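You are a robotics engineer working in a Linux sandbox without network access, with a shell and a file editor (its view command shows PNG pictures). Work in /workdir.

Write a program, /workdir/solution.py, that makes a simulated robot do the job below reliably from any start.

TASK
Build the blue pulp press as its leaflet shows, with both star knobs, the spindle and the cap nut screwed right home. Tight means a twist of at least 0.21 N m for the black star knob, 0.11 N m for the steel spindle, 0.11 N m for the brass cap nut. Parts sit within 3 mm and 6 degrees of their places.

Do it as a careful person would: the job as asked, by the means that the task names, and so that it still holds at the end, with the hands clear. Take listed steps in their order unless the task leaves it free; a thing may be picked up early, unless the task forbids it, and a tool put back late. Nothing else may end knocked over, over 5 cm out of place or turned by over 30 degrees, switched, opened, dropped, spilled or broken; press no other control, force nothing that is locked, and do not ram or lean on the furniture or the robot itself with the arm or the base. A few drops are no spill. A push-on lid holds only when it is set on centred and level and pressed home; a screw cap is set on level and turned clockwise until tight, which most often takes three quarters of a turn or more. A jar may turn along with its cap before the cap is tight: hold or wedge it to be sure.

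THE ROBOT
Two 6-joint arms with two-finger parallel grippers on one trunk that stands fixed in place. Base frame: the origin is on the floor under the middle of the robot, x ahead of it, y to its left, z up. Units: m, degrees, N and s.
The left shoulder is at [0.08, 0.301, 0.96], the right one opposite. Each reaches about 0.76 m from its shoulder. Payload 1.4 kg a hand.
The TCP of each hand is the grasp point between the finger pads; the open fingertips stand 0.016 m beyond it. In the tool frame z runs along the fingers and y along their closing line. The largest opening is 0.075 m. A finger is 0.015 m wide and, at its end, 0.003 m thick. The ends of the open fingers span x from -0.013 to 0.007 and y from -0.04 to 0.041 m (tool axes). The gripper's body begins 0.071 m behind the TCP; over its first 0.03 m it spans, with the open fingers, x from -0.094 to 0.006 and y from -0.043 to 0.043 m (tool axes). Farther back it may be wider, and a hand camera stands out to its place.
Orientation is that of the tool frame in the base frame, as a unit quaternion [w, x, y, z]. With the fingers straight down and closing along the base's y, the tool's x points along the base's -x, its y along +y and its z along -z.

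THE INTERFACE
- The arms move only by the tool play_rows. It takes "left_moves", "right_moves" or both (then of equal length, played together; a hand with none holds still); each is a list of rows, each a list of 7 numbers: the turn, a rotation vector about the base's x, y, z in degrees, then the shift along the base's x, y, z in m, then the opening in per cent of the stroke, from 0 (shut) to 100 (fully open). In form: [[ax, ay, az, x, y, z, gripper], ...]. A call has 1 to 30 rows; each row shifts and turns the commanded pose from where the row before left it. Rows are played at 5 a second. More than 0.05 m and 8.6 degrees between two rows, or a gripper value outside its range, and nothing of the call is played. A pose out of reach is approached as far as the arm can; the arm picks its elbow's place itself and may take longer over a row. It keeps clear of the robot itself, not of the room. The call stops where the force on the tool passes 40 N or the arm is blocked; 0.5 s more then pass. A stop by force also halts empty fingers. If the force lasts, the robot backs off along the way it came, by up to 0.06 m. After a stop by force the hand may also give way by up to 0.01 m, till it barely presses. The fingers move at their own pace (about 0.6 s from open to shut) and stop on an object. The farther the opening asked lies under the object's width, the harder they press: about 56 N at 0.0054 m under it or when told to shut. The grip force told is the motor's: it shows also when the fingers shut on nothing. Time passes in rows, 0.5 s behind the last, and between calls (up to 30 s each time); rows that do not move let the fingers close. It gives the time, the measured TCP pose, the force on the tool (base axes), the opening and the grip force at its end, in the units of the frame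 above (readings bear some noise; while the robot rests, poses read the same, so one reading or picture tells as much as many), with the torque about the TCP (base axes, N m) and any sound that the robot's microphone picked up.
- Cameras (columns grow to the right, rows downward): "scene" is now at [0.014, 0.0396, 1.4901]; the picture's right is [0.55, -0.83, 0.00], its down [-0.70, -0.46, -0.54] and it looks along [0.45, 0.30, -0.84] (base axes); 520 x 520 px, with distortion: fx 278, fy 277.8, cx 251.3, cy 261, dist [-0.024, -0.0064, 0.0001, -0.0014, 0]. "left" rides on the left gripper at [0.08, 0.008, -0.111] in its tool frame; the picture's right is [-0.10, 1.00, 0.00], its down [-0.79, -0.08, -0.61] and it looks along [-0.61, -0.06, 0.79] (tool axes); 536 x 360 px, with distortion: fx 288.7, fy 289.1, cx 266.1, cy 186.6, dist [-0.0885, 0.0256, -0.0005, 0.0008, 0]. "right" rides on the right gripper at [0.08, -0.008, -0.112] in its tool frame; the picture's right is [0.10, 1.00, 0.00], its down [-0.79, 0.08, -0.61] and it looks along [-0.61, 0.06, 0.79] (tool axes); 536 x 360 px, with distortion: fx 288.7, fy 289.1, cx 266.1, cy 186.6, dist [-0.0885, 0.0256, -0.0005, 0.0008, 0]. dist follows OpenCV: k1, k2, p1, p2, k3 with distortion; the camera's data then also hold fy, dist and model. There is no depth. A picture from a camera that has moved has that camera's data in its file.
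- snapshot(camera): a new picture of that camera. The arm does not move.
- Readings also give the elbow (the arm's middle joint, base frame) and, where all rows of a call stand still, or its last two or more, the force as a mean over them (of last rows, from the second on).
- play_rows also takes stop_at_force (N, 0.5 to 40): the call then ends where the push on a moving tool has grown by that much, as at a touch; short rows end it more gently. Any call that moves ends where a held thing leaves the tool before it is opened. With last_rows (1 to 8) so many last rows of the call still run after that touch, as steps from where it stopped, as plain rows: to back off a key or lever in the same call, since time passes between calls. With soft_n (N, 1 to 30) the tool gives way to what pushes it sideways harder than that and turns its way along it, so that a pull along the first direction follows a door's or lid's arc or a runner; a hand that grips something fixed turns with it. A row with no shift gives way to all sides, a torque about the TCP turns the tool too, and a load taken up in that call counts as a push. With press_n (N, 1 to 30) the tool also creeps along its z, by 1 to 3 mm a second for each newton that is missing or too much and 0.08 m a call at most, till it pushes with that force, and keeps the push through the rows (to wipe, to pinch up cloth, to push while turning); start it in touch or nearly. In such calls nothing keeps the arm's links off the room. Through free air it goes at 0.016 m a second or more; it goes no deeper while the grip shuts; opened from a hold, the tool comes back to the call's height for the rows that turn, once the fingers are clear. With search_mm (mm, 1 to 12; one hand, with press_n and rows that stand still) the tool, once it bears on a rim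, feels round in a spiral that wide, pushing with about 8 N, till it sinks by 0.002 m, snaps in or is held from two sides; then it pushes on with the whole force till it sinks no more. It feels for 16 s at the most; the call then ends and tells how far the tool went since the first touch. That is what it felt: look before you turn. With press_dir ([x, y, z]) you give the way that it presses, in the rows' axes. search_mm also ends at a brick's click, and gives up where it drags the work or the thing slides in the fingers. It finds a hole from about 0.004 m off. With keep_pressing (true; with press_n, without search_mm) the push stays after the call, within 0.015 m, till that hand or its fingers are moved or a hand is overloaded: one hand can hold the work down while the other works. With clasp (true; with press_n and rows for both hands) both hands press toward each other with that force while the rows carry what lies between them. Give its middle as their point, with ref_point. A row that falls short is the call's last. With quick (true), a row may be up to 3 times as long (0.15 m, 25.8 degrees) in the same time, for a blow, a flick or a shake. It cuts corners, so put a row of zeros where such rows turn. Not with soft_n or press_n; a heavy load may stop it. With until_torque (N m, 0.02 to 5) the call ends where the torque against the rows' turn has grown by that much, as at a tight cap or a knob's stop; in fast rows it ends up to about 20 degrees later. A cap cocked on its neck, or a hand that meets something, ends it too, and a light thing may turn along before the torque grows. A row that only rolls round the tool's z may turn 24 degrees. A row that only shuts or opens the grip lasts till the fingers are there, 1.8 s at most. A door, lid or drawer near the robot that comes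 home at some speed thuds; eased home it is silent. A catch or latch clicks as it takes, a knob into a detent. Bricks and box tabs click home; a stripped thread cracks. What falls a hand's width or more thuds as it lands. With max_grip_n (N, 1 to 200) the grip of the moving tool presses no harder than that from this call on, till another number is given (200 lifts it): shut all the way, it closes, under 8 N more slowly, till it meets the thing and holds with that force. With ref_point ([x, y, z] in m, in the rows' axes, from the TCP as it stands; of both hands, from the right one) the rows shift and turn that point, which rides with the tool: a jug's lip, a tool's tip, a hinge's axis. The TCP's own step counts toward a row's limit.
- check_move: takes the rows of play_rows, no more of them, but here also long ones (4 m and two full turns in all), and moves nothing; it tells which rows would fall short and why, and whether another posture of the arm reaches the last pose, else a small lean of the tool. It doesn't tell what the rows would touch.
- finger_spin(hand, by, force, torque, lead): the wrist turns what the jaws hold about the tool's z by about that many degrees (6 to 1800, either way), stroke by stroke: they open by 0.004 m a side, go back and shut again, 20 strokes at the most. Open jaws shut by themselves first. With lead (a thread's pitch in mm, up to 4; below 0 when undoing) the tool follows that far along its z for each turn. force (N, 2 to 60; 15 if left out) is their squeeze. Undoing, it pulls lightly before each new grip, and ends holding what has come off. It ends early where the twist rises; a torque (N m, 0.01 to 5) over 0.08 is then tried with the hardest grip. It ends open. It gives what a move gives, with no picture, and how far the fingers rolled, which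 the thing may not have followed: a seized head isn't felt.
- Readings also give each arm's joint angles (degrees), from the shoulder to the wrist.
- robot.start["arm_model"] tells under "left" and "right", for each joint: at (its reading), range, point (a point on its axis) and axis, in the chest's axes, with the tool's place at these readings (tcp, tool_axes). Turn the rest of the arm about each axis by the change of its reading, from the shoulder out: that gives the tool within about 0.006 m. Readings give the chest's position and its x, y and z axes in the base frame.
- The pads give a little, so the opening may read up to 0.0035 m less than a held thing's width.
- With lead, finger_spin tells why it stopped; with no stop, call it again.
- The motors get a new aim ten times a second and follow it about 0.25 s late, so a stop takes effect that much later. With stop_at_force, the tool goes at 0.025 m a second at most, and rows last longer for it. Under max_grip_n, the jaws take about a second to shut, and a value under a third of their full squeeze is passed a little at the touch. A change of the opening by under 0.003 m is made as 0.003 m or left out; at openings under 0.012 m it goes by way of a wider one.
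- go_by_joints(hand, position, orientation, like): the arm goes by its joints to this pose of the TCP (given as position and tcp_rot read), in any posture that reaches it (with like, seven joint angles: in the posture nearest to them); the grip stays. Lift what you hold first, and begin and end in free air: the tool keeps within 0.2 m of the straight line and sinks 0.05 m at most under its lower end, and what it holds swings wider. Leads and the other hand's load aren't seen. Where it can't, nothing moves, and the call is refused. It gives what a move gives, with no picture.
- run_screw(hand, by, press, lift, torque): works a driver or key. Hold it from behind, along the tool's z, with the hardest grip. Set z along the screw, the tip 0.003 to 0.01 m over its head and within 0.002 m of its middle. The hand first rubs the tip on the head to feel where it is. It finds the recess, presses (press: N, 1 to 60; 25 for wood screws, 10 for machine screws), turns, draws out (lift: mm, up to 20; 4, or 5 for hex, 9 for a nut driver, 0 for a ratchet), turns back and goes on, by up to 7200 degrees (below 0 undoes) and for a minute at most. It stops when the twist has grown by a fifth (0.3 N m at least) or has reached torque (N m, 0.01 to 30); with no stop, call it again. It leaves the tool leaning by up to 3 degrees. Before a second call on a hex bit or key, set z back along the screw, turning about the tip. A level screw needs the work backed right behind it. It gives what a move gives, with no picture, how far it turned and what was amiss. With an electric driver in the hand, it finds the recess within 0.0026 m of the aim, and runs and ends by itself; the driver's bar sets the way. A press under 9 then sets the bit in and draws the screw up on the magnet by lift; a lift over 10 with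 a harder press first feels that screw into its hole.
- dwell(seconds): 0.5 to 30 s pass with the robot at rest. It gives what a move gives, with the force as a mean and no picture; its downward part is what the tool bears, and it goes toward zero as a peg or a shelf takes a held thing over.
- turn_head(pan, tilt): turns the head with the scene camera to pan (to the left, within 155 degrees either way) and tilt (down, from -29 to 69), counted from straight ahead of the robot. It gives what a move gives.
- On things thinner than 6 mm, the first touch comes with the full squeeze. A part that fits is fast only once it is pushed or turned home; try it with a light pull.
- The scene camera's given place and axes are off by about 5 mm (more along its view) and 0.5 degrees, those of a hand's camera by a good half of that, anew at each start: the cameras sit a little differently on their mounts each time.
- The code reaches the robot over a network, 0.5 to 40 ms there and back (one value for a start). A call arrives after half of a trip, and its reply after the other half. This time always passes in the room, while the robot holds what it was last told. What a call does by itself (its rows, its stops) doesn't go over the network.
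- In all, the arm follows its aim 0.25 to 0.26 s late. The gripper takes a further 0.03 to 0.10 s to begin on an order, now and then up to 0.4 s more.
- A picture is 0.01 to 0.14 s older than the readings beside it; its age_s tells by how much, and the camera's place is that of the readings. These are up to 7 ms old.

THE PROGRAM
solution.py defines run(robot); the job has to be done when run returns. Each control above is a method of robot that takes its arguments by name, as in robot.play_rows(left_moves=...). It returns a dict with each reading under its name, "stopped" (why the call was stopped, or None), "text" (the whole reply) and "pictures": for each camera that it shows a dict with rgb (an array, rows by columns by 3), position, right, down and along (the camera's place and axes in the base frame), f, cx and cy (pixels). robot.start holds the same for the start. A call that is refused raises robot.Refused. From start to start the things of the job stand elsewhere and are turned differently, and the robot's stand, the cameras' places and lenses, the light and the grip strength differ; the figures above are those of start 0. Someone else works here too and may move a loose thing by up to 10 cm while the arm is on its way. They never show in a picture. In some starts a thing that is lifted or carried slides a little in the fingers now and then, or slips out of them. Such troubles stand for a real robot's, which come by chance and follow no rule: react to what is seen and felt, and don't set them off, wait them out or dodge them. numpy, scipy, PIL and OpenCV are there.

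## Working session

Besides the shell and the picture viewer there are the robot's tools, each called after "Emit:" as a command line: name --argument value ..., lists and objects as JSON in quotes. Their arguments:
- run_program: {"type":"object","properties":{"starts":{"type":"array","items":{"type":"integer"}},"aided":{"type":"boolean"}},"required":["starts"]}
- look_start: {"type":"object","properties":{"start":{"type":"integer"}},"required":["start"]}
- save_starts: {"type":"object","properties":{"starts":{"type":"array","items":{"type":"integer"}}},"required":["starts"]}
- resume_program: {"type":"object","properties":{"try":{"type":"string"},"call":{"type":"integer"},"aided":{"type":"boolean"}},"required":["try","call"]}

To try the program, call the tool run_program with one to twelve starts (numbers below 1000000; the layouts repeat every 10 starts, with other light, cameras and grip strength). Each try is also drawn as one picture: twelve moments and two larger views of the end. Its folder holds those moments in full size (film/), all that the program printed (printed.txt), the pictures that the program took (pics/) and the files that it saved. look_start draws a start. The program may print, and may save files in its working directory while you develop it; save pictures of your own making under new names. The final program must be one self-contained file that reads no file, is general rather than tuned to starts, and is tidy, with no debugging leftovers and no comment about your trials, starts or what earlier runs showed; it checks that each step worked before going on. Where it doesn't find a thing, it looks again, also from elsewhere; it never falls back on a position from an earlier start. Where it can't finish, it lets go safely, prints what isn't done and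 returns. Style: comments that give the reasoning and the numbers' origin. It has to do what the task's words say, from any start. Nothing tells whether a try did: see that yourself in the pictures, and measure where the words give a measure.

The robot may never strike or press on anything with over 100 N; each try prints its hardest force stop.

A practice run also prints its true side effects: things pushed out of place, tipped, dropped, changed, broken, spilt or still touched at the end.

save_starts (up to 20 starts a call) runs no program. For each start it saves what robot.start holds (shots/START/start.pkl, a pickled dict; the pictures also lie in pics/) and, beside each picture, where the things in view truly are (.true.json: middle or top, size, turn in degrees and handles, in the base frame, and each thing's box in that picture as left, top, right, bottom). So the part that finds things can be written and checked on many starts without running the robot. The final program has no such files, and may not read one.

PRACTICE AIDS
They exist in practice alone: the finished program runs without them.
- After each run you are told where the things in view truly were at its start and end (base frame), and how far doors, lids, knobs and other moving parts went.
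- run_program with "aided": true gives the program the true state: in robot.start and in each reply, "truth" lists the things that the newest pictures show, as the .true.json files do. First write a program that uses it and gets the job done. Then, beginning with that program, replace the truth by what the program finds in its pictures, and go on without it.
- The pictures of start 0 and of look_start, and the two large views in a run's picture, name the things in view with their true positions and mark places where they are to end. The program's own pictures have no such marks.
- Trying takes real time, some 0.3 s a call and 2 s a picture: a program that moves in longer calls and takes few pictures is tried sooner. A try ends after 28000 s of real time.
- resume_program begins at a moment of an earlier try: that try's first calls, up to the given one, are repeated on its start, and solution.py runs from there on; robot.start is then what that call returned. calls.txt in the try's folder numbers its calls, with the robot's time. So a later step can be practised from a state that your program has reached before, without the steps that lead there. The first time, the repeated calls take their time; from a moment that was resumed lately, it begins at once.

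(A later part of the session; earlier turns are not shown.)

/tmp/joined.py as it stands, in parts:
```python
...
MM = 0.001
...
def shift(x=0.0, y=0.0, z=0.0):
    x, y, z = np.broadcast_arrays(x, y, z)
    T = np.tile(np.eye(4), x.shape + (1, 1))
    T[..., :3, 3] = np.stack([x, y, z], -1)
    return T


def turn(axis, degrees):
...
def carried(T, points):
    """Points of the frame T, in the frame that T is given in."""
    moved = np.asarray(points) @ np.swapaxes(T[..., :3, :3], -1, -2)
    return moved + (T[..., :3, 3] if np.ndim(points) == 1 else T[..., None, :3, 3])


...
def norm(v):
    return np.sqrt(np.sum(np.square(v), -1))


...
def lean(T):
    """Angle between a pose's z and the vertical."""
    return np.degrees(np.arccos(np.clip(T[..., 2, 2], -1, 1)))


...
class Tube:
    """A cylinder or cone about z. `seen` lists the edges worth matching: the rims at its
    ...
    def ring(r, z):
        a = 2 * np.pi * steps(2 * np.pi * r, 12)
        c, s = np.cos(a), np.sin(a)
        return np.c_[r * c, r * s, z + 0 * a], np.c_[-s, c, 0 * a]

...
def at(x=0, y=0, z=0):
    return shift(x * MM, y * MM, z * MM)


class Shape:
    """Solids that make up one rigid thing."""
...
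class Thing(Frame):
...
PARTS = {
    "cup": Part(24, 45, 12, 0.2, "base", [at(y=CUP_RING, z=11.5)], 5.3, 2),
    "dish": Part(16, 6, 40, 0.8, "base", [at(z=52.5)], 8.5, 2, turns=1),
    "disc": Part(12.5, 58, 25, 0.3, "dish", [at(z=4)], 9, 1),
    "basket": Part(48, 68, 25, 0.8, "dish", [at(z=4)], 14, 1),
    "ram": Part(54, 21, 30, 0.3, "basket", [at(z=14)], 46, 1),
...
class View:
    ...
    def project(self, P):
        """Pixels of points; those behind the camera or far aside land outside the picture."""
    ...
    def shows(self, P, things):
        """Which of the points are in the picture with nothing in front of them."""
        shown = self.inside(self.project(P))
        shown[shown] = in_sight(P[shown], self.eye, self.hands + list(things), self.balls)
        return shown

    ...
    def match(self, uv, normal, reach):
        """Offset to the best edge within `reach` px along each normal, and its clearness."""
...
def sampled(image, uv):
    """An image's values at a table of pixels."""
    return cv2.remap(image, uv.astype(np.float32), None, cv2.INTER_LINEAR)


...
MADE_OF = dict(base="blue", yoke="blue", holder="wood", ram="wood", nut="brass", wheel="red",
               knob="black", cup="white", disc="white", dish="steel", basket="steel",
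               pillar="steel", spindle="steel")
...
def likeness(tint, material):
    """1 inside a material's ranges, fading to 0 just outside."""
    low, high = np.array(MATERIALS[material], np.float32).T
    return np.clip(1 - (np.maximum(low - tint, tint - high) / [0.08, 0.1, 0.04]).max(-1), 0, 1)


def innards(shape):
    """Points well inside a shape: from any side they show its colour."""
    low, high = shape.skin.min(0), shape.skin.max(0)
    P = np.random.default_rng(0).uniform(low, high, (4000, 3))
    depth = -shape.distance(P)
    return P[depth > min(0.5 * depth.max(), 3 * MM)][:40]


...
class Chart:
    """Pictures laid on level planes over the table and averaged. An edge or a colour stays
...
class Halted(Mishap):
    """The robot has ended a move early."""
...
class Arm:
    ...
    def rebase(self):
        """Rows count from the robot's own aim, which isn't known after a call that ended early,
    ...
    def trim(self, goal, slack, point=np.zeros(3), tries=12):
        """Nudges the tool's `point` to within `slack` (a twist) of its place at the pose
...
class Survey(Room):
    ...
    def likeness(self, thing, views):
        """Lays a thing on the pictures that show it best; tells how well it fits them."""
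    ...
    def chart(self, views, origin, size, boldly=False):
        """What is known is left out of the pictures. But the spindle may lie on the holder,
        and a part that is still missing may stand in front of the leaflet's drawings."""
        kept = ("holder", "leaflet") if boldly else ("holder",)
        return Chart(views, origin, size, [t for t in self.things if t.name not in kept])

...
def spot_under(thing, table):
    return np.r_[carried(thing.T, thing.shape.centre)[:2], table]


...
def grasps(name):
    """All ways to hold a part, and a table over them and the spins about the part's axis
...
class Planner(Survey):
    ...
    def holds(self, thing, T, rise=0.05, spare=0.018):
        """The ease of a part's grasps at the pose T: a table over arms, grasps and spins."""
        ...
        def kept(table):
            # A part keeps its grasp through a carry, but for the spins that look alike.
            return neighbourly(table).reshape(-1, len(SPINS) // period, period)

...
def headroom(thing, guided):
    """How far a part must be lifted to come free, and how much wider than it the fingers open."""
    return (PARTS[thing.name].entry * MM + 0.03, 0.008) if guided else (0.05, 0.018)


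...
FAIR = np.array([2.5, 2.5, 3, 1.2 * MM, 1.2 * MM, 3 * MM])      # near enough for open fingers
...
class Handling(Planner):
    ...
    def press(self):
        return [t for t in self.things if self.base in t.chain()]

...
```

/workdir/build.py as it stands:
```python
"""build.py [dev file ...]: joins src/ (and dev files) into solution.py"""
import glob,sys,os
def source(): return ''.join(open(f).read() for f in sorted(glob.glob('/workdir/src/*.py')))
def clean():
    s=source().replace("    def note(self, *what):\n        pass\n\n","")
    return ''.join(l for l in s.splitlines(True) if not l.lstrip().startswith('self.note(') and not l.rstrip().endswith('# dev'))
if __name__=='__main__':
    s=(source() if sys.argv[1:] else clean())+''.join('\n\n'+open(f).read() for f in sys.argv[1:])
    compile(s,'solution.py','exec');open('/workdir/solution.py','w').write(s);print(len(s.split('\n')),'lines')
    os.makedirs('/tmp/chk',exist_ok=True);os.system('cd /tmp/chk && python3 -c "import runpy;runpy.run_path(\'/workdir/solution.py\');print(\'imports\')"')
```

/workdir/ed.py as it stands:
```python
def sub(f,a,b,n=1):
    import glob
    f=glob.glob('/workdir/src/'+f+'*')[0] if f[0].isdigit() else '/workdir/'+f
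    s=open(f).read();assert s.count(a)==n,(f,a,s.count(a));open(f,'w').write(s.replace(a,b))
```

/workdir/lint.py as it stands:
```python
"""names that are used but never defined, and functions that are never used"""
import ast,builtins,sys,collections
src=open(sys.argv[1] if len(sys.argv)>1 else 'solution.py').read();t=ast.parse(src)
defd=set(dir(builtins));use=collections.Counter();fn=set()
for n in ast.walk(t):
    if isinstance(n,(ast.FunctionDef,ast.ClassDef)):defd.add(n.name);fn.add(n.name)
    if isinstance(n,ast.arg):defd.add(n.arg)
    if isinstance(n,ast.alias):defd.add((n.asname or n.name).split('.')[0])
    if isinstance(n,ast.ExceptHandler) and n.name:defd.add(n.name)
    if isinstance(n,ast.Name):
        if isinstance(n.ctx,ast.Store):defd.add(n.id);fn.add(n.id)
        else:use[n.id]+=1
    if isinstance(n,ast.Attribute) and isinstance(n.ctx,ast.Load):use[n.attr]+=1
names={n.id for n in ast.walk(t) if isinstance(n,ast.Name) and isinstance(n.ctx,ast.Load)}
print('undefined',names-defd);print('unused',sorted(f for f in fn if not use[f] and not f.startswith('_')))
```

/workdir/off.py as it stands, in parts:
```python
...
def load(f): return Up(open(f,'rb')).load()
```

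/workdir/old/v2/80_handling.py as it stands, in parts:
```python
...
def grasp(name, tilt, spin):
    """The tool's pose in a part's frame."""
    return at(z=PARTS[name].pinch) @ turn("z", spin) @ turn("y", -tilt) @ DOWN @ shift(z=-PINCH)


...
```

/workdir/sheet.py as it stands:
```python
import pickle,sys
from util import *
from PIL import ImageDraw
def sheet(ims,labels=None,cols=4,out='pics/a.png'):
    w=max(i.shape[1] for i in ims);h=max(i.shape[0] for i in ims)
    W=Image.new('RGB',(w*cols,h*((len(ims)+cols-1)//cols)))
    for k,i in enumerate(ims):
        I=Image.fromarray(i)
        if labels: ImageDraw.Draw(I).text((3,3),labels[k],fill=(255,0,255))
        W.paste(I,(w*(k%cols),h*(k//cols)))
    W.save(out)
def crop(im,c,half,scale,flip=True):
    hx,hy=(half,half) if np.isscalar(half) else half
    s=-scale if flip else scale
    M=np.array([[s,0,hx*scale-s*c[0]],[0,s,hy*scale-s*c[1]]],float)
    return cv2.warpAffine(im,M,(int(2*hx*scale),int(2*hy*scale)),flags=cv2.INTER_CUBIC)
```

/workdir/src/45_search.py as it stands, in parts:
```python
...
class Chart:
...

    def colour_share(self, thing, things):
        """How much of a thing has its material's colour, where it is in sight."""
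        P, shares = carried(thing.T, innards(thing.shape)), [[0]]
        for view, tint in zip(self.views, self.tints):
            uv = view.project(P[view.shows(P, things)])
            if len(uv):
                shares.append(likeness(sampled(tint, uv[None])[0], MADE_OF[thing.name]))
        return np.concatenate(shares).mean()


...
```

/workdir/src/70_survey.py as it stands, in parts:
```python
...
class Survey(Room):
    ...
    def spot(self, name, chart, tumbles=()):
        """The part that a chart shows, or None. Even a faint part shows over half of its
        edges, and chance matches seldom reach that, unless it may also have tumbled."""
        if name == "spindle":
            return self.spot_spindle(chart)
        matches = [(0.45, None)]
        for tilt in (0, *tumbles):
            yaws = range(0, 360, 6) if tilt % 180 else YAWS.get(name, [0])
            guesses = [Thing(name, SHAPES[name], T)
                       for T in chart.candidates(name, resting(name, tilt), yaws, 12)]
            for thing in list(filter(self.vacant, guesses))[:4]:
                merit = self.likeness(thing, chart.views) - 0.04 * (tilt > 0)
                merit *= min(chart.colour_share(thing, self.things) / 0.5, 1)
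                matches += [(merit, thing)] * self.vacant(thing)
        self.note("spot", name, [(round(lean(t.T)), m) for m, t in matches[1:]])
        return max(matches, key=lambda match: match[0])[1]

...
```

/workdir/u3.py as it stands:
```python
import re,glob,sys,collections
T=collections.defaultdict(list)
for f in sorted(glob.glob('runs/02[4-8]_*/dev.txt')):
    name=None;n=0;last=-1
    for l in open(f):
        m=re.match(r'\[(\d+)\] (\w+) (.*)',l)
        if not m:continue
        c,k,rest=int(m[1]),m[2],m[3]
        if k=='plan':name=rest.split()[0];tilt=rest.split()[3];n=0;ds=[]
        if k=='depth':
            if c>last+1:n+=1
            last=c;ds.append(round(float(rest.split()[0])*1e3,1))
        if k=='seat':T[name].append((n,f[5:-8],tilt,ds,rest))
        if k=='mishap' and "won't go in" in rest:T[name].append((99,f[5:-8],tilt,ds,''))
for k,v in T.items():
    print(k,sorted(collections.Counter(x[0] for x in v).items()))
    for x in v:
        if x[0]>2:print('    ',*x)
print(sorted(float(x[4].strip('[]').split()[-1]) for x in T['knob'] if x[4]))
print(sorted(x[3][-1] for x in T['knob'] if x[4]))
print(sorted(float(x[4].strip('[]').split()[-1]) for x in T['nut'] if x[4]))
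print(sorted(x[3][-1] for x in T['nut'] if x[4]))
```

```bash
cd /workdir
python3 - <<'E'
from ed import sub
sub('50','''            fell_short = len(aims) and "out of reach" in reply["text"]
            if reply["stopped"] or fell_short or "leant on" in reply["text"]:
                self.rebase()
                raise Halted(f"the {self.name} arm {reply['stopped'] or 'was hindered'}")
''','''            hindered = reply["stopped"] or "leant on" in reply["text"]
            if hindered or "out of reach" in reply["text"]:
                self.rebase()
                if hindered or len(aims):       # rows that stand still only lose their aim
                    raise Halted(f"the {self.name} arm {reply['stopped'] or 'was hindered'}")
''')
sub('75','''        # A tilt of 25 degrees reaches well and leaves the camera a good view; tilted backwards,
        # it looks straight down and can't tell heights. Pads that lean by over 30 degrees can't
        # get round a lying part, but for a shaft that has room under it.
        good = good * (1 - (155 - lean(tools)) ** 2 / 8000) * (lean(tools) > 105)
        good *= 1 + 0.5 * np.minimum(tools[..., 2, 0], 0)
''','''        # A tilt of 25 degrees reaches well. Pads that lean by over 30 degrees can't get round
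        # a lying part, but for a shaft that has room under it.
        good = good * (1 - (155 - lean(tools)) ** 2 / 8000) * (lean(tools) > 105)
''')
sub('75','''    def resting_places(self, thing):''','''    def holds_at(self, thing, seat, rise, spare):
        """The same for work on the press. Tilted backwards, a hand has its camera looking
        straight down, where it can't tell heights nor parts from their shadows."""
        backwards = np.array([[grasp.unspun[2, 0]] for grasp in grasps(thing.name)[0]])
        return self.holds(thing, seat.T, rise, spare) * np.clip(1 - 2 * backwards, 0.05, 1)

    def resting_places(self, thing):''')
sub('75','kept(self.holds(thing, seat.T, *headroom(thing, True))), None','kept(self.holds_at(thing, seat, *headroom(thing, True))), None')
sub('75','self.holds(thing, seat.T, PARTS[thing.name].thread * MM + 0.03, 0.012)','self.holds_at(thing, seat, PARTS[thing.name].thread * MM + 0.03, 0.012)')
sub('85','''                arm.trim(ready, FAIR''','''                arm.rebase()
                arm.trim(ready, FAIR''')
E
for L in "0 1 2 3 4" "5 6 7 8 9"; do (K=mishap,staging,plan,strokes python3 mock.py $L > /tmp/mock_$(echo $L | tr -d ' ').txt 2>&1 &) ; done; sleep 240; cat /tmp/mock_01234.txt /tmp/mock_56789.txt
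```

```text
(no output)
```

```bash
cd /workdir && python3 - <<'E'
from ed import sub
sub('45','''    def colour_share(self, thing, things):
        """How much of a thing has its material's colour, where it is in sight."""
        P, shares = carried(thing.T, innards(thing.shape)), [[0]]
        for view, tint in zip(self.views, self.tints):
            uv = view.project(P[view.shows(P, things)])
            if len(uv):
                shares.append(likeness(sampled(tint, uv[None])[0], MADE_OF[thing.name]))
        return np.concatenate(shares).mean()
''','''    def colour_match(self, P, material, things):
        """How well points have a material's colour, in each picture that shows them."""
        matches = [[0]]
        for view, tint in zip(self.views, self.tints):
            uv = view.project(P[view.shows(P, things)])
            if len(uv):
                matches.append(likeness(sampled(tint, uv[None])[0], material))
        return np.concatenate(matches)

    def colour_share(self, thing, things):
        P = carried(thing.T, innards(thing.shape))
        return self.colour_match(P, MADE_OF[thing.name], things).mean()

    def orient_knob(self, knob, things):
        """A fallen knob has much the same outline either way round, but its hub is of brass."""
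        star, hub = Shape(knob.shape.solids[0][0]), Tube.ring(6.5 * MM, 2.5 * MM)[0]
        flipped = knob.T @ at(z=28) @ turn("y", 180)
        flipped[2, 3] += self.origin[2, 3] - carried(flipped, knob.shape.skin)[:, 2].min()
        knob.T = max(knob.T, flipped, key=lambda T: np.sum(
            self.colour_match(carried(T, hub), "brass", things + [Thing("star", star, T)]) - 0.3))
''')
sub('70','''            for thing in list(filter(self.vacant, guesses))[:4]:
                merit =''','''            for thing in list(filter(self.vacant, guesses))[:4]:
                if name == "knob" and tumbles:
                    chart.orient_knob(thing, self.things)
                merit =''')
E
cat tb4.py | head -40; cat /tmp/mock_01234.txt /tmp/mock_56789.txt; ps aux | grep mock | head
```

```text
from mock import *
import solution as S
S.START=60;S.say=print;exec(open('dev/t_drop.py').read(),S.__dict__);S.DROP.update({60:dict(pillar=(90,.06),knob=(130,.06),basket=(90,.07))});S.SEATLOSS.update({60:['wheel']})
os.environ['K']='mishap,at seat'
_g=S.Arm.grip
s=job(0);s.screw=lambda *a:None
_lf=S.let_fall
def lf(s,arm): s.robot.width=0;_lf(s,arm)
S.let_fall=lf
def again(s,t): t.parent=None;t.T=shift(*spot_under(t,s.table))@resting(t.name,TUMBLES.get(t.name,[0])[0]);print('AGAIN',t.name)
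S.Survey.find_again=again
S.Survey.place_view=lambda s,v:v
J.advance=Job.advance;S.Job.persevere=S._persevere;s.build();s.finish();print(s.placed)
agent    22904  0.0  0.0   4320  2700 ?        S    23:11   0:00 grep mock
```

```bash
cd /workdir && cat > w2.py <<'E'
from off import *
import re
# every eye/again note whose subject is a loose knob: does orient_knob flip it?
for f in sorted(glob.glob('runs/02[4-8]_*/dev.txt')):
    run=f[:-8];name=None;out=[]
    for l in open(f):
        m=re.match(r'\[(\d+)\] (\w+) (.*)',l)
        if not m:continue
        if m[2]=='plan':name=m[3].split()[0]
        if m[2] in('eye','again') and (name=='knob' or m[2]=='again') and (m[2]=='eye' or m[3].endswith('True')):
            n=int(m[3].split()[0][1:]);d=load('%s/my/%03d.pkl'%(run,n));t=d['subjects'][-1]
            if t.name!='knob' or t.parent:continue
            base=d['things'][0];ch=Chart(d['views'],shift(*spot_under(t,base.T[2,3])),(0.05,0.05))
            T=t.T;ch.orient_knob(t,[x for x in d['things'] if x.name!='knob' or norm(x.T[:3,3]-t.T[:3,3])>0.06])
            tr=[x.get('tilt') for x in d['truth'] if x['name'].endswith('knob') and norm(np.array(x['centre'])-t.T[:3,3])<0.05]
            flip=T[:3,2]@t.T[:3,2]<0
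            out.append('%d:%d%s%s'%(n,lean(T),'FLIP' if flip else '',tr if flip or tr!=[0] else ''))
    print(run[5:],*out,flush=True)
E
python3 w2.py; cat /tmp/mock_01234.txt /tmp/mock_56789.txt
```

```text
024_start50 92:0 93:0 110:0 111:0
024_start51 65:0 66:0 120:0[] 121:0[] 122:0[] 123:0[] 124:0[] 129:0[] 130:0[] 131:0[] 136:0[] 137:0[] 138:0[]
024_start52 82:0 83:0
024_start53 78:0 79:0 96:0 97:0
024_start54 62:0 63:0 80:0 81:0
024_start55 93:0 94:0 115:0 116:0
024_start56 66:0 67:0 86:0 87:0 88:0 89:0 90:0
024_start57 64:0 65:0 82:0 83:0
024_start58 67:0 68:0 104:0[] 105:0[] 106:0[] 115:0[] 116:0[] 141:0[] 142:0FLIP[]
024_start59 85:0 86:0 102:0 103:0 104:0 105:0 107:0 108:0
025_start60
025_start61
025_start62
025_start63
025_start64
025_start65 66:0 67:0 86:0 87:0
025_start66
025_start67
025_start68 79:0 80:0 81:180[180] 82:180[180] 83:180[180] 85:89[90] 86:89[90] 104:0 105:0
025_start69
025_start72
025_start79
026_start80 91:0 92:0 110:0 111:0
026_start81 71:0 72:0 90:180[180] 91:180[180] 92:180[180] 94:89[90] 95:89[90] 97:89[90] 98:89[90] 117:0 118:0
026_start82 85:0 86:0 87:0 88:0 105:0 106:0
026_start83 67:0 68:0 86:0 87:0
026_start84 67:0 68:0 85:0 86:0
026_start85 64:0 65:0 83:0 84:0
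026_start86 68:0 69:0 85:0 86:0
026_start87 61:0 62:0 80:0 81:0
026_start88
026_start89
027_start102
027_start109
027_start112
027_start122
027_start92
027_start99
028_start130 86:0 87:0 103:0 104:0
028_start131 63:0 64:0 81:0 82:0
028_start132 79:0 80:0 99:0 100:0
028_start133 62:0 63:0 83:0 84:0
028_start134 67:0 68:0 86:0 87:0
028_start135 66:0 67:0 85:0 86:0
028_start136 60:0 61:0 63:0 64:0 103:0[90] 104:0[90] 105:0[90] 109:90[90] 110:90[90] 111:90[90] 112:90FLIP[90] 113:89FLIP[90] 114:89FLIP[90] 116:89FLIP[90] 117:90FLIP[90]
028_start137 62:0 63:0 81:0 82:0
028_start138 67:0 68:0 85:0 86:0
028_start139 75:0 76:0 93:0 94:0 96:0 97:0
```

```bash
cd /workdir && sleep 200; ps aux | grep mock | head -3; cat /tmp/mock_01234.txt /tmp/mock_56789.txt | sed 's/rake[^|]*| //g'
```

```text
agent    22943  0.0  0.0   4320  2648 ?        S    23:16   0:00 grep mock
layout 0
pla cup 0.9 0 20 187.5 82.5 True | pla dish 0.79 0 0 120.0 120.0 True | pla disc 0.54 0 10 330.0 90.0 True | pla basket 1.0 0 25 15.0 0.0 True | pla ram 1.0 0 25 30.0 22.5 True | pla pillar 1.0 0 25 7.5 37.5 True | pla pillar 1.0 0 25 15.0 30.0 True | pla yoke 1.0 0 25 187.5 7.5 True | pla knob 0.99 0 25 0.0 15.0 True | str knob 0.61 0 5 97.5 135.0 | pla knob 0.98 0 35 0.0 0.0 True | str knob 0.61 0 15 112.5 135.0 | sta 0.35 0.43 0.78 | pla spindle 0.65 0 90 7.5 0.0 False | pla spindle 0.76 0 60 7.5 202.5 True | str spindle 0.62 0 25 300.0 135.0 | pla wheel 1.0 0 25 0.0 210.0 True | pla nut 0.87 0 35 45.0 240.0 True | str nut 0.62 0 35 307.5 135.0 |   t 1675 calls 773 pics 169 cpu 63
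layout 1
pla cup 0.95 0 40 112.5 75.0 True | pla dish 0.9 1 20 97.5 97.5 True | pla disc 0.54 1 10 165.0 97.5 True | pla basket 0.99 1 25 127.5 157.5 True | pla ram 0.86 0 45 82.5 22.5 True | pla pillar 0.83 1 45 135.0 97.5 True | pla pillar 0.95 1 45 75.0 75.0 True | pla yoke 0.89 1 30 172.5 172.5 True | pla knob 0.91 1 45 37.5 157.5 True | str knob 0.57 1 35 180.0 120.0 | pla knob 0.93 1 30 37.5 157.5 True | str knob 0.61 1 25 172.5 135.0 | sta 0.0 0.34 0.78 | pla spindle 0.41 1 -85 195.0 180.0 False | pla spindle 0.76 1 60 15.0 75.0 True | str spindle 0.62 1 40 180.0 135.0 | pla wheel 1.0 1 30 0.0 240.0 True | pla nut 0.9 1 25 52.5 247.5 True | str nut 0.62 1 60 315.0 135.0 |   t 1641 calls 738 pics 169 cpu 50
layout 2
RAKE spindle True [-16.  16.  -6.] [-15. -79.   1.] | AGAIN spindle | pla cup 0.96 0 35 127.5 82.5 True | pla dish 0.62 0 40 67.5 67.5 True | sta 0.44 0.39 0.44 | pla disc 0.44 1 25 127.5 75.0 True | pla basket 0.87 1 45 135.0 82.5 True | pla ram 0.86 0 50 60.0 112.5 True | pla pillar 0.92 1 50 60.0 120.0 True | pla pillar 0.98 1 35 22.5 105.0 True | pla yoke 0.75 1 45 157.5 157.5 True | pla knob 0.84 1 50 60.0 150.0 True | str knob 0.52 0 65 112.5 112.5 | pla knob 0.87 1 40 22.5 157.5 True | str knob 0.55 1 40 165.0 112.5 | sta 0.05 0.33 0.78 | pla spindle 0.38 1 220 195.0 180.0 False | pla spindle 0.78 0 55 15.0 52.5 True | str spindle 0.6 1 60 172.5 120.0 | pla wheel 0.95 1 45 22.5 270.0 True | pla nut 0.85 1 40 60.0 270.0 True | str nut 0.59 1 60 330.0 112.5 |   t 1764 calls 828 pics 178 cpu 117
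layout 3
pla cup 0.99 0 35 82.5 90.0 True | pla dish 0.82 0 30 60.0 60.0 True | pla disc 0.5 1 15 172.5 75.0 True | pla basket 0.86 0 45 22.5 82.5 True | pla ram 0.95 0 40 112.5 352.5 True | pla pillar 0.97 0 40 7.5 60.0 True | pla pillar 1.0 1 30 82.5 97.5 True | pla yoke 0.83 1 35 345.0 165.0 True | pla knob 0.89 1 45 22.5 157.5 True | str knob 0.54 0 55 120.0 127.5 | pla knob 0.92 1 30 15.0 157.5 True | str knob 0.59 1 30 172.5 127.5 | sta 0.0 0.35 0.78 | pla spindle 0.43 1 180 187.5 157.5 False | pla spindle 0.78 0 55 30.0 217.5 True | str spindle 0.61 1 50 0.0 127.5 | pla wheel 0.97 1 40 82.5 292.5 True | pla nut 0.88 1 30 7.5 307.5 True | str nut 0.61 1 60 7.5 127.5 |   t 1693 calls 758 pics 169 cpu 83
layout 4
pla cup 0.87 0 40 82.5 90.0 True | pla dish 0.87 0 25 52.5 52.5 True | sta 0.44 0.4 0.47 | pla disc 0.44 1 25 142.5 82.5 True | pla basket 0.89 0 35 45.0 82.5 True | pla ram 0.97 0 40 75.0 30.0 True | pla pillar 0.92 1 50 52.5 127.5 True | pla pillar 0.99 1 35 45.0 105.0 True | pla yoke 0.83 1 45 352.5 172.5 True | pla knob 0.82 1 45 0.0 157.5 True | str knob 0.55 0 35 112.5 105.0 | pla knob 0.92 1 35 30.0 157.5 True | str knob 0.57 1 30 172.5 112.5 | sta 0.36 0.46 0.78 | pla spindle 0.74 1 180 210.0 202.5 False | pla spindle 0.77 1 60 7.5 270.0 True | str spindle 0.6 1 55 0.0 120.0 | pla wheel 0.97 1 40 30.0 232.5 True | pla nut 0.86 1 40 75.0 232.5 True | str nut 0.6 1 65 292.5 120.0 |   t 1700 calls 787 pics 171 cpu 55
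layout 5
pla cup 0.99 0 35 112.5 90.0 True | pla dish 0.69 0 30 15.0 15.0 True | pla disc 0.47 1 20 112.5 82.5 True | pla basket 0.9 0 35 52.5 82.5 True | pla ram 0.98 0 35 105.0 22.5 True | pla pillar 0.86 1 45 127.5 127.5 True | pla pillar 0.99 1 30 52.5 112.5 True | pla yoke 0.84 1 35 157.5 157.5 True | pla knob 0.87 1 45 37.5 157.5 True | str knob 0.56 0 35 120.0 112.5 | pla knob 0.93 1 35 0.0 157.5 True | str knob 0.58 1 30 172.5 120.0 | sta 0.0 0.47 0.78 | pla spindle 0.78 1 185 150.0 157.5 False | pla spindle 0.78 0 55 352.5 75.0 True | str spindle 0.61 1 60 187.5 127.5 | pla wheel 0.97 1 40 30.0 240.0 True | pla nut 0.87 1 35 22.5 240.0 True | str nut 0.6 1 55 292.5 112.5 |   t 1681 calls 768 pics 171 cpu 57
layout 6
sta -1 0.21 0.75 | pla spindle 0.17 1 135 345.0 0.0 False | pla cup 0.99 0 35 30.0 90.0 True | pla dish 0.85 0 5 120.0 120.0 True | pla disc 0.54 0 10 82.5 90.0 True | pla basket 1.0 0 25 22.5 15.0 True | pla ram 1.0 0 25 90.0 45.0 True | pla pillar 0.82 0 45 30.0 45.0 True | pla pillar 0.99 0 35 0.0 52.5 True | pla yoke 0.92 0 30 7.5 7.5 True | pla knob 0.58 0 45 15.0 22.5 True | str knob 0.61 0 25 142.5 135.0 | pla knob 0.88 0 45 22.5 22.5 True | str knob 0.57 0 30 112.5 105.0 | pla spindle 0.75 1 65 345.0 120.0 True | str spindle 0.62 0 40 135.0 135.0 | pla wheel 0.86 1 55 60.0 195.0 True | pla nut 0.69 1 50 105.0 195.0 True | str nut 0.61 0 45 195.0 127.5 |   t 1677 calls 752 pics 170 cpu 51
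layout 7
pla cup 0.9 0 35 90.0 90.0 True | pla dish 0.86 0 20 82.5 82.5 True | pla disc 0.47 0 20 60.0 82.5 True | pla basket 0.95 0 25 7.5 45.0 True | pla ram 1.0 0 30 112.5 22.5 True | pla pillar 0.82 0 45 37.5 45.0 True | pla pillar 0.98 1 35 52.5 120.0 True | pla yoke 0.84 0 45 7.5 7.5 True | pla knob 0.81 1 50 52.5 150.0 True | str knob 0.58 0 30 127.5 120.0 | pla knob 0.92 1 35 0.0 150.0 True | str knob 0.55 1 40 180.0 120.0 | sta 0.0 0.42 0.78 | pla spindle 0.62 1 185 150.0 157.5 False | pla spindle 0.76 1 60 352.5 105.0 True | str spindle 0.6 0 55 120.0 120.0 | pla wheel 0.95 1 45 45.0 210.0 True | pla nut 0.84 1 45 60.0 210.0 True | str nut 0.6 0 60 202.5 120.0 |   t 1665 calls 760 pics 169 cpu 61
layout 8
sta -1 0.26 0.74 | pla spindle 0.25 1 -55 195.0 180.0 False | pla cup 0.84 0 35 67.5 67.5 True | pla dish 0.61 1 30 45.0 45.0 True | pla disc 0.47 1 20 202.5 90.0 True | pla basket 0.85 1 50 135.0 82.5 True | pla ram 0.75 0 60 97.5 112.5 True | pla pillar 0.95 1 45 67.5 120.0 True | pla pillar 0.99 1 35 52.5 105.0 True | pla yoke 0.75 1 35 322.5 142.5 True | pla knob 0.85 1 45 7.5 157.5 True | str knob 0.52 1 45 165.0 97.5 | pla knob 0.87 1 40 30.0 157.5 True | str knob 0.56 1 40 165.0 127.5 | pla spindle 0.74 1 65 15.0 262.5 True | str spindle 0.61 1 60 352.5 127.5 | pla wheel 0.97 1 40 7.5 240.0 True | pla nut 0.87 1 35 67.5 240.0 True | str nut 0.6 1 60 300.0 120.0 |   t 1708 calls 766 pics 169 cpu 63
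layout 9
RAKE wheel True [ 27. -12.  21.] [-80.   7.   0.] | AGAIN wheel | pla cup 0.95 0 30 0.0 97.5 True | pla dish 0.92 0 5 82.5 82.5 True | pla disc 0.53 0 10 112.5 97.5 True | pla basket 1.0 0 25 7.5 0.0 True | pla ram 1.0 0 25 22.5 7.5 True | pla pillar 1.0 0 25 0.0 30.0 True | pla pillar 1.0 0 30 0.0 45.0 True | pla yoke 1.0 0 25 7.5 7.5 True | pla knob 0.82 0 40 7.5 7.5 True | str knob 0.61 0 5 112.5 135.0 | pla knob 0.49 0 50 37.5 30.0 True | str knob 0.6 0 25 97.5 120.0 | sta 0.0 0.43 0.78 | pla spindle 0.7 0 185 172.5 157.5 False | pla spindle 0.74 0 65 15.0 22.5 True | str spindle 0.62 0 25 112.5 135.0 | sta 0.36 0.36 1.0 | pla wheel 0.36 0 50 0.0 202.5 True | pla nut 0.87 0 35 30.0 255.0 True | str nut 0.62 0 55 300.0 135.0 |   t 1733 calls 776 pics 175 cpu 119
```

```bash
cd /workdir && for f in $(grep -l "held thing left" runs/02*/dev.txt); do echo "#### $f"; grep -v "^   trim" $f | grep -B3 -A7 "held thing left" | cut -c1-200 | head -24; tail -3 $(dirname $f)/printed.txt | cut -c1-200; done
```

```text
#### runs/020_start30/dev.txt
[222] plan cup 0.76 0 15 142.50 82.50 True
[224] eye #27 0.79
[226] eye #28 0.87
   ! play_rows stopped in row 1 (left hand): the held thing left the tool; the commanded pose is now the measured one [] None [([-0.01, 0.01, 0.0], [0.9, -0.2, -0.8])]
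[241] mishap the left arm stopped in row 1 (left hand): the held thing left the tool; the commanded pose is now the measured one
[243] plan cup 0.75 0 25 135.00 90.00 True
[245] eye #29 0.79
[247] eye #30 0.70
[261] grip [ 1.3 -0.3  1.4  2.   0.3  1.9] 0.0448
[263] hold #31 0.77 inhand [-0.2  0.1 10.6] 25.40
[272] sight #32 0.74 0.88 inhand [0.8 0.4 9.3] 25.80
[280] sight #33 0.75 0.87 inhand [0.8 0.4 9.2] 25.80
--
[1437] back [-0.5  0.5  1.6 -0.4 -1.4 -0.3]
[1439] stroke 65 False False 131.02 [ 0.4  0.3 -2.9 -2.9  0.3 -0.7] 0.0320 0.0014
[1441] back [ 0.2 -0.4  1.   0.7 -2.2  2.1]
   ! play_rows stopped in row 27 (left hand): the held thing left the tool; the commanded pose is now the measured one [] None [([0.08, 0.13, -0.03], [0.8, -0.2, 0.7])]
[1443] stroke 66 False True 125.35 [ -5.7  -1.5  -9.2   8.  -24.1   0.7] 0.0256 0.0009
[1445] back [-0.8  0.5  1.8  1.3  1.4 -0.8]
[1447] eye #184 0.56
[1447] high [  0.    0.  157.4  -2.   -2.4   1.3]
[1449] stroke 67 True False 54.58 [-0.1 -2.5 -3.8 12.8 -0.6 -0.6] 0.0307 0.0013
[1451] back [-0.4 -0.1  1.   0.2  0.8  0.3]
   ! play_rows stopped in row 4 (left hand): the torque grew by the amount asked; the commanded pose is now the measured one [] None [([-0.01, 0.02, -0.33], [-0.8, 1.1, -0.2])]
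No hand gets at the spindle; trying again
No hand gets at the spindle; trying again
No hand gets at the spindle; trying again
#### runs/020_start32/dev.txt
   ! play_rows None ['heard: thud, thud, thud, thud'] None [([-0.14, 0.02, 0.11], [-20.4, -13.3, -5.5])]
   ! play_rows stopped in row 3 (right hand): the arm was blocked; the commanded pose is now the measured one [] None [([0.07, -0.08, -0.05], [-6.2, -3.2, 4.0])]
[1163] mishap the right arm stopped in row 3 (right hand): the arm was blocked; the commanded pose is now the measured one
   ! play_rows stopped in row 13 (right hand): the held thing left the tool; the commanded pose is now the measured one [] None [([-0.03, -0.04, -0.04], [-2.9, -0.8, -1.4])]
[1164] mishap the right arm stopped in row 13 (right hand): the held thing left the tool; the commanded pose is now the measured one
[1170] spot knob 
[1170] again #156 False
[1170] spot knob 
[1170] again #157 False
[1172] spot knob 
[1172] again #158 False
[1172] spot knob 
The right arm stopped in row 3 (right hand): the arm was blocked; the commanded pose is now the measured one; trying again
The right arm stopped in row 13 (right hand): the held thing left the tool; the commanded pose is now the measured one; trying again
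The knob is nowhere to be seen; trying again
#### runs/020_start34/dev.txt
[768] strokes knob 0.44 0 45 127.50 127.50
[770] eye #94 0.64
[772] eye #95 0.63
   ! play_rows stopped in row 12 (left hand): the held thing left the tool; the commanded pose is now the measured one [] None [([-0.02, 0.03, 0.0], [-0.1, -1.3, 0.0])]
[788] stroke 0 False True 41.17 [ -2.4  -0.9 -77.2  -7.1   3.2 -20.4] 0.0000 0.0022
[790] back [-3.   1.4  0.1  3.6  6.4  5.7]
[792] eye #96 0.52
[792] high [  -0.    -0.  -159.9    0.9    1.     3.1]
[800] stroke 1 True False 59.52 [-0.2 -0.   0.2  0.9  2.3  0.1] 0.0322 0.0031
[802] back [-1.  -0.1  0.3  5.8  4.9  6.4]
   ! play_rows stopped in row 19 (left hand): the torque grew by the amount asked; the commanded pose is now the measured one [] None [([0.08, -0.13, -0.14], [2.8, -0.8, 3.2])]
The right arm stopped in row 3 (right hand): the force on the tool passed its limit at 40 n (the readings are from after the stop); the commanded pose is now the measured one; trying again
The knob is nowhere to be seen; trying again
The knob is nowhere to be seen; trying again
#### runs/020_start35/dev.txt
[481] eye #68 0.71
[489] grip [ 0.5  0.3 -0.5 -1.  -0.2 -0.6] 0.0319
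[491] hold #69 0.77 inhand [-1.5 -0.1  7.9] 45.90
   ! play_rows stopped in row 7 (right hand): the held thing left the tool; the commanded pose is now the measured one ['heard: thud'] None [([-0.03, -0.07, -0.08], [0.8, 1.1, -2.3])]
[492] mishap the right arm stopped in row 7 (right hand): the held thing left the tool; the commanded pose is now the measured one
[493] hold #70 0.0507 inhand [-3.4 -0.2  9.9] 41.40
[493] mishap the knob is not seen in the hand
[494] hold #71 0.0723 inhand [-5.8 -0.2 12.1] 36.80
[494] mishap the knob is not seen in the hand
[495] hold #72 0.0271 inhand [-10.   -0.6   9.9] 32.40
[495] mishap the knob is not seen in the hand
[496] hold #73 0.0855 inhand [-5.4 -0.5 10.4] 28.10
The knob is not seen in the hand; trying again
The knob is not seen in the hand; trying again
The knob is not seen in the hand; trying again
#### runs/020_start38/dev.txt
[669] high [  0.    0.  168.6   0.2   0.9   6.4]
[676] stroke 4 False False 108.74 [  1.4   0.5  -2.6   2.2  -0.1 -10.6] 0.0316 0.0064
[678] back [ 0.8 -1.2 -0.6  3.7  0.2  3.6]
   ! play_rows stopped in row 12 (right hand): the held thing left the tool; the commanded pose is now the measured one [] None [([-0.05, 0.02, 0.02], [-0.3, 0.3, 1.0])]
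[685] stroke 5 False True 61.49 [ -0.1   2.6 -49.7  -1.8  -1.5 -15.4] 0.0007 0.0061
[687] back [-0.1 -0.9  2.2  2.7  3.5  4.3]
[689] eye #91 0.48
[689] high [0.  0.  3.  0.2 0.9 6.3]
[697] stroke 6 True False 58.83 [ 0.1  0.8  0.6 -1.7  1.9 -2.3] 0.0321 0.0063
[699] back [-0.  -0.9  1.8  1.5  2.8  4.8]
[701] eye #92 0.64
No hand gets at the spindle; trying again
No hand gets at the spindle; trying again
No hand gets at the spindle; trying again
#### runs/023_start40/dev.txt
[794] eye #131 0.55
[805] grip [ 0.  -0.1  0.1 -0.   0.3  1.4] 0.0155
[807] hold #132 0.50 inhand [-2.1 -1.8 27.5] -96.00
   ! play_rows stopped in row 5 (left hand): the held thing left the tool; the commanded pose is now the measured one [] None [([0.02, 0.01, 0.0], [0.4, 0.5, -0.9])]
[809] mishap the left arm stopped in row 5 (left hand): the held thing left the tool; the commanded pose is now the measured one
[814] glints 7.30 7.00 7.70 7.90 6.70 1.60 3.30 4.20 1.90 4.10 2.20
[819] spindle #133 11.20
[822] spindle #134 -1.17
[825] spindle #135 -0.52
[827] spindle #136 -0.96
[829] spindle #137 -0.66
[829] again #138 True
The spindle lies the other way; trying again
The spindle lies the other way; trying again
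The left arm stopped in row 5 (left hand): the held thing left the tool; the commanded pose is now the measured one; trying again
#### runs/023_start49/dev.txt
   truth [([0.481, 0.311, 0.915], -101.0, 0)]
   truth [([0.481, 0.311, 0.915], -101.0, 0)]
== checkpoint spindle 575 t 1161.7 wall 1664 cpu 94 MB 468
   ! play_rows stopped in row 6 (left hand): the held thing left the tool; the commanded pose is now the measured one [] None [([-0.04, -0.06, 0.01], [0.2, 1.1, -3.4])]
[578] mishap the left arm stopped in row 6 (left hand): the held thing left the tool; the commanded pose is now the measured one
[583] eye #66 0.83
[588] eye #67 0.86
[602] spot wheel 0.89 0.26 0.19 0.21
[602] again #68 True
[606] eye #69 0.78
[612] eye #70 0.79
[630] spot wheel 0.86 0.20 0.23 0.20
No hand gets at the wheel; trying again
No hand gets at the wheel; trying again
No hand gets at the wheel; trying again
#### runs/024_start50/dev.txt
[464] eye #75 0.80
[466] eye #76 0.73
[471] grip [ 0.2 -0.1 -0.3 -1.3  0.3  1.3] 0.0192
   ! play_rows stopped in row 6 (left hand): the held thing left the tool; the commanded pose is now the measured one [] None [([0.0, -0.03, 0.01], [0.8, -0.6, -2.4])]
[473] mishap the left arm stopped in row 6 (left hand): the held thing left the tool; the commanded pose is now the measured one
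[478] spot pillar 0.86 0.25 0.12 0.15
[478] again #77 True
   truth [([0.437, 0.214, 0.78], 74.0, 0), ([0.357, 0.435, 0.842], 4.0, 0)] believed [0.44, 0.218, 0.779]
[478] plan pillar 0.93 0 25 0.0000 30.00 True
[480] eye #78 0.89
[482] eye #79 0.90
[486] grip [-0.   0.1  0.   0.1  0.5  1. ] 0.0189
The spindle is not where it was; trying again
The fingers missed the nut; trying again
The press is built.
#### runs/024_start56/dev.txt
   true [([0.51, 0.131, 0.958], 78.0, 0)]
[1256] high [ -0.   -0.  -97.8   0.   -0.    1.7]
[1258] stroke False False 134.43 0.0600 0.0242 0.0017
   ! play_rows stopped in row 26 (left hand): the held thing left the tool; the commanded pose is now the measured one [] None [([0.0, 0.02, 0.0], [0.8, 1.1, 0.7])]
[1263] stroke False True 136.43 0.0500 0.0000 0.0014
[1268] eye #154 0.48
   true [([0.51, 0.131, 0.958], -107.0, 0)]
[1268] high [ 0.   0.  -8.7  0.  -0.1  1.2]
[1275] step 4.00 3.88 0.20
[1276] step 8.00 7.91 0.18
[1277] step 12.00 12.02 0.25
The left arm was hindered; trying again
The fingers don't get round the knob; trying again
The press is built.
#### runs/025_start68/dev.txt
[599] eye #79 0.55 1.00
[601] eye #80 0.68 1.00
[609] grip [ 0.8 -0.4 -0.6  0.8 -0.8  1.7] 0.0321
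   ! play_rows stopped in row 9 (right hand): the held thing left the tool; the commanded pose is now the measured one [] None [([-0.03, 0.05, -0.01], [0.6, -0.3, -0.1])]
[611] mishap the right arm stopped in row 9 (right hand): the held thing left the tool; the commanded pose is now the measured one
[620] spot knob 0 0.27 0 0.0976 0 0.0184 0 0.10 90 0.0919 90 0.28 90 0.0097 90 0.41 180 0.74 180 0.11 180 -0.0263 180 0.0090 43 0.22 43 0.0835 43 0.19 43 0.0005
[620] again #81 True
   truth [([0.483, -0.368, 0.75], -20.0, 0), ([0.488, -0.23, 0.75], -178.0, 180)] believed [0.497, -0.232, 0.744]
[620] staging 0.0000 0.26 0.81
[620] plan knob 0.29 1 230 202.50 270.00 False
[624] eye #82 0.76 1.00
[626] eye #83 0.69 1.00
Forced loss; trying again
The fingers don't get round the knob; trying again
The press is built.
#### runs/026_start89/dev.txt
[176] eye #16 0.89 0.86
[183] grip [-0.2  0.2  0.1  1.1  0.5  0.8] 0.0048
[185] hold #17 0.91 0.88 0.79 [-0.  -0.3 -0.4 -0.1  0.2 -0.3] inhand [1.2 0.2 8.3] 4.50
   ! play_rows stopped in row 3 (left hand): the held thing left the tool; the commanded pose is now the measured one ['heard: thud, thud'] None [([0.03, 0.01, 0.01], [-0.1, -0.1, -0.1])]
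[188] mishap the left arm stopped in row 3 (left hand): the held thing left the tool; the commanded pose is now the measured one
[197] spot dish 0 0.15 0 0.31 0 0.15 0 0.12
[197] again #18 False
[197] spot dish 0 0.15 0 0.31 0 0.15 0 0.12
[197] again #19 False
[201] spot dish 0 0.0867 0 0.17 0 0.13 0 0.13
[201] again #20 False
[201] spot dish 0 0.0867 0 0.17 0 0.13 0 0.13
The dish is nowhere to be seen; trying again
The dish is nowhere to be seen; trying again
Not done: dish, disc, basket, ram, pillar, pillar, yoke, knob, knob, spindle, wheel, nut
#### runs/027_start109/dev.txt
[76] eye #2 0.84 1.00
[78] eye #3 0.79 1.00
[88] grip [ 0.2  0.4  0.5 -1.2  0.3 -0.4] 0.0192
   ! play_rows stopped in row 8 (left hand): the held thing left the tool; the commanded pose is now the measured one [] None [([0.02, -0.06, 0.01], [-0.2, 0.1, -2.0])]
[90] mishap the left arm stopped in row 8 (left hand): the held thing left the tool; the commanded pose is now the measured one
[99] spot pillar 0 0.78 0 0.17 0 0.14 0 0.11 90 0.21 90 0.31 90 0.31 90 0.16
[99] again #4 True
   truth [([0.444, 0.048, 0.78], 75.0, 0), ([0.328, 0.173, 0.78], -46.0, 0)] believed [0.335, 0.176, 0.773]
[99] rake False -0.20 -80.00 7.00 -0.0000 -11.00 50.00 -86.00 -28.00 3.00 3.00 [[ 0.14 -0.07 -0.13 -0.12  1.    1.  ]]
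[99] rake False -0.20 -80.00 7.00 -0.0000 2.00 47.00 72.00 -27.00 -5.00 3.00 [[-0.07 -0.12 -0.12 -0.12  1.    1.  ]]
[99] rake True 0.77 -80.00 7.00 -0.0000 27.00 63.00 -89.00 27.00 -10.00 8.00 [[0.91 0.88 0.82 1.   0.78 0.9 ]]
[99] rake False -0.11 -72.00 34.00 -0.0000 -8.00 51.00 -82.00 -25.00 4.00 3.00 [[-0.04 -0.04  0.08 -0.02  1.    1.  ]]
The left arm stopped in row 8 (left hand): the held thing left the tool; the commanded pose is now the measured one; trying again
Not done: cup, dish, disc, basket, ram, pillar, pillar, yoke, knob, knob, spindle, wheel, nut
```

```bash
cd /workdir && python3 u3.py | head -40; cat dev/cfg.py
```

```text
cup [(1, 30), (2, 2), (99, 3)]
     99 024_start50 -25 [3.4, 2.8, 2.0, 1.7, 0.9, -0.1, -1.5, -1.6, -1.1] 
     99 026_start80 -25 [1.7, 2.6, 0.7, 0.5, 1.4, 1.8, 0.1, 1.2, 2.9, 0.9, 1.0, 0.7] 
     99 028_start130 -25 [2.0, 2.5, 1.9, 2.5, 1.5, 3.0, 1.1, 2.7, 0.6, 0.7, 1.3, 2.0, 0.6, -0.4] 
dish [(1, 25), (2, 3), (3, 1), (8, 1), (99, 1)]
     99 024_start55 30 [0.6, 1.4, 0.5, 1.2, 0.9, 0.6, 1.8, 2.2, 0.4] 
     3 024_start55 25 [2.1, 2.9, 5.5] [-0.6 -0.5  0.3  1.1  0.2 -0.7]
     8 024_start59 0 [2.9, 3.4, 2.1, 2.8, 0.2, 1.6, 1.8, 3.8] [ 0.2 -0.1  0.2 -0.5 -0.7 -3.1]
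disc [(1, 28), (2, 1)]
basket [(1, 30)]
ram [(1, 29), (2, 1)]
pillar [(1, 56), (2, 1), (4, 2), (6, 1)]
     4 024_start52 50 [0.2, -0.1, -0.1, 6.5] [ -0.    2.3 -59.9  -7.4  -4.1   0.1]
     6 024_start53 40 [0.9, 2.0, 0.4, -4.8, -4.6, 5.3] [ -1.8  -1.1 -52.1   4.5  -2.9  -2.2]
     4 025_start68 70 [0.6, 2.2, 3.2, 0.6, 6.1] [-0.5 -2.4 43.8  5.7 -4.6  2.5]
yoke [(1, 28), (3, 1)]
     3 024_start56 30 [-4.2, -0.9, 6.1] [ 2.2 -0.7 -0.3  3.2  6.  -5.8]
knob [(1, 47), (2, 6), (4, 2), (9, 1)]
     4 024_start53 30 [1.5, 2.0, 1.5, 7.7] [  -0.4   -0.9 -125.1    0.6    0.5   -7.2]
     4 028_start135 25 [3.3, 2.5, 1.9, 0.9, 0.8, 2.8, 8.7] [  -0.6   -0.6 -145.1    0.9    0.7   -6.2]
     9 028_start136 -25 [-0.2, -0.4, 0.7, -0.7, -0.9, -0.8, -0.9, 0.7, 3.9] [ -0.1   1.3 114.4  -0.3   0.8 -11.4]
spindle [(1, 21), (2, 1), (4, 1), (9, 1)]
     9 026_start80 -45 [2.1, 2.0, 2.1, 2.2, 2.7, 3.5, 2.2, 2.6, 2.5, 2.5, 1.9, 2.0, 2.4, 2.9, 2.2, 1.9, 2.7, 4.8] [ -1.6  -2.2  60.2   1.6   0.1 -10.5]
     4 028_start130 -45 [0.7, 0.6, 2.7, 3.4, 2.4, 4.4] [ -2.   -1.4  60.9   0.1  -2.4 -11.2]
wheel [(1, 23), (2, 1)]
nut [(1, 19), (2, 2), (3, 1), (4, 1)]
     4 024_start53 30 [-1.8, 2.4, -0.5, 3.8] [  -0.4   -0.  -158.    -1.1   -0.7   -5.3]
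     3 025_start68 35 [-1.4, -0.3, 3.9] [  0.8   1.3 -75.2  -1.8  -0.2  -6. ]
[-13.0, -11.4, -11.0, -10.5, -9.9, -9.4, -9.0, -8.7, -8.3, -8.3, -8.2, -8.1, -8.1, -8.0, -8.0, -8.0, -8.0, -7.8, -7.7, -7.7, -7.7, -7.6, -7.5, -7.5, -7.5, -7.5, -7.5, -7.4, -7.4, -7.3, -7.3, -7.3, -7.2, -7.2, -7.2, -7.2, -7.1, -7.1, -7.0, -7.0, -7.0, -7.0, -7.0, -6.9, -6.9, -6.9, -6.8, -6.7, -6.6, -6.6, -6.5, -6.4, -6.4, -6.4, -6.2, -6.2]
[3.7, 3.9, 4.4, 4.5, 4.7, 5.0, 5.0, 5.1, 5.4, 5.5, 5.5, 5.6, 5.6, 5.7, 5.8, 6.0, 6.0, 6.1, 6.1, 6.1, 6.1, 6.2, 6.3, 6.3, 6.3, 6.4, 6.4, 6.5, 6.6, 6.9, 7.0, 7.1, 7.1, 7.1, 7.3, 7.3, 7.3, 7.4, 7.4, 7.6, 7.6, 7.6, 7.6, 7.7, 7.7, 8.0, 8.1, 8.1, 8.4, 8.4, 8.5, 8.7, 8.8, 9.2, 9.5, 9.5]
[-7.3, -7.3, -7.2, -7.2, -6.9, -6.7, -6.5, -6.5, -6.4, -6.4, -6.4, -6.3, -6.2, -6.2, -6.0, -5.7, -5.6, -5.5, -5.4, -5.3, -5.2, -5.1, -4.6]
[2.6, 2.7, 2.7, 2.8, 2.9, 2.9, 2.9, 2.9, 3.1, 3.3, 3.5, 3.5, 3.5, 3.5, 3.6, 3.8, 3.9, 4.0, 4.1, 4.1, 4.3, 4.6, 5.0]
LIMIT[0]=12000
SKIP={}
STRESS={}
```

```bash
cd /workdir && python3 - <<'E'
from ed import sub
sub('80','''        for tried, (far, left) in enumerate([(0, 0), (0, 0), (1, 0), (0, 0), (-1, 0), (0, 1),
                                             (0, -1), (2, 0), (-2, 0)]):
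''','''        offsets = [(0, 0), (0, 0), (1, 0), (0, 0), (-1, 0), (0, 1), (0, -1)]
        for tried, (far, left) in enumerate(offsets):
''')
E
python3 build.py && python3 lint.py; python3 build.py dev/log.py dev/t_go.py dev/cfg.py; cp -r src old/src_029
```

```text
imports
2795 lines
undefined set()
unused []
imports
2987 lines
```

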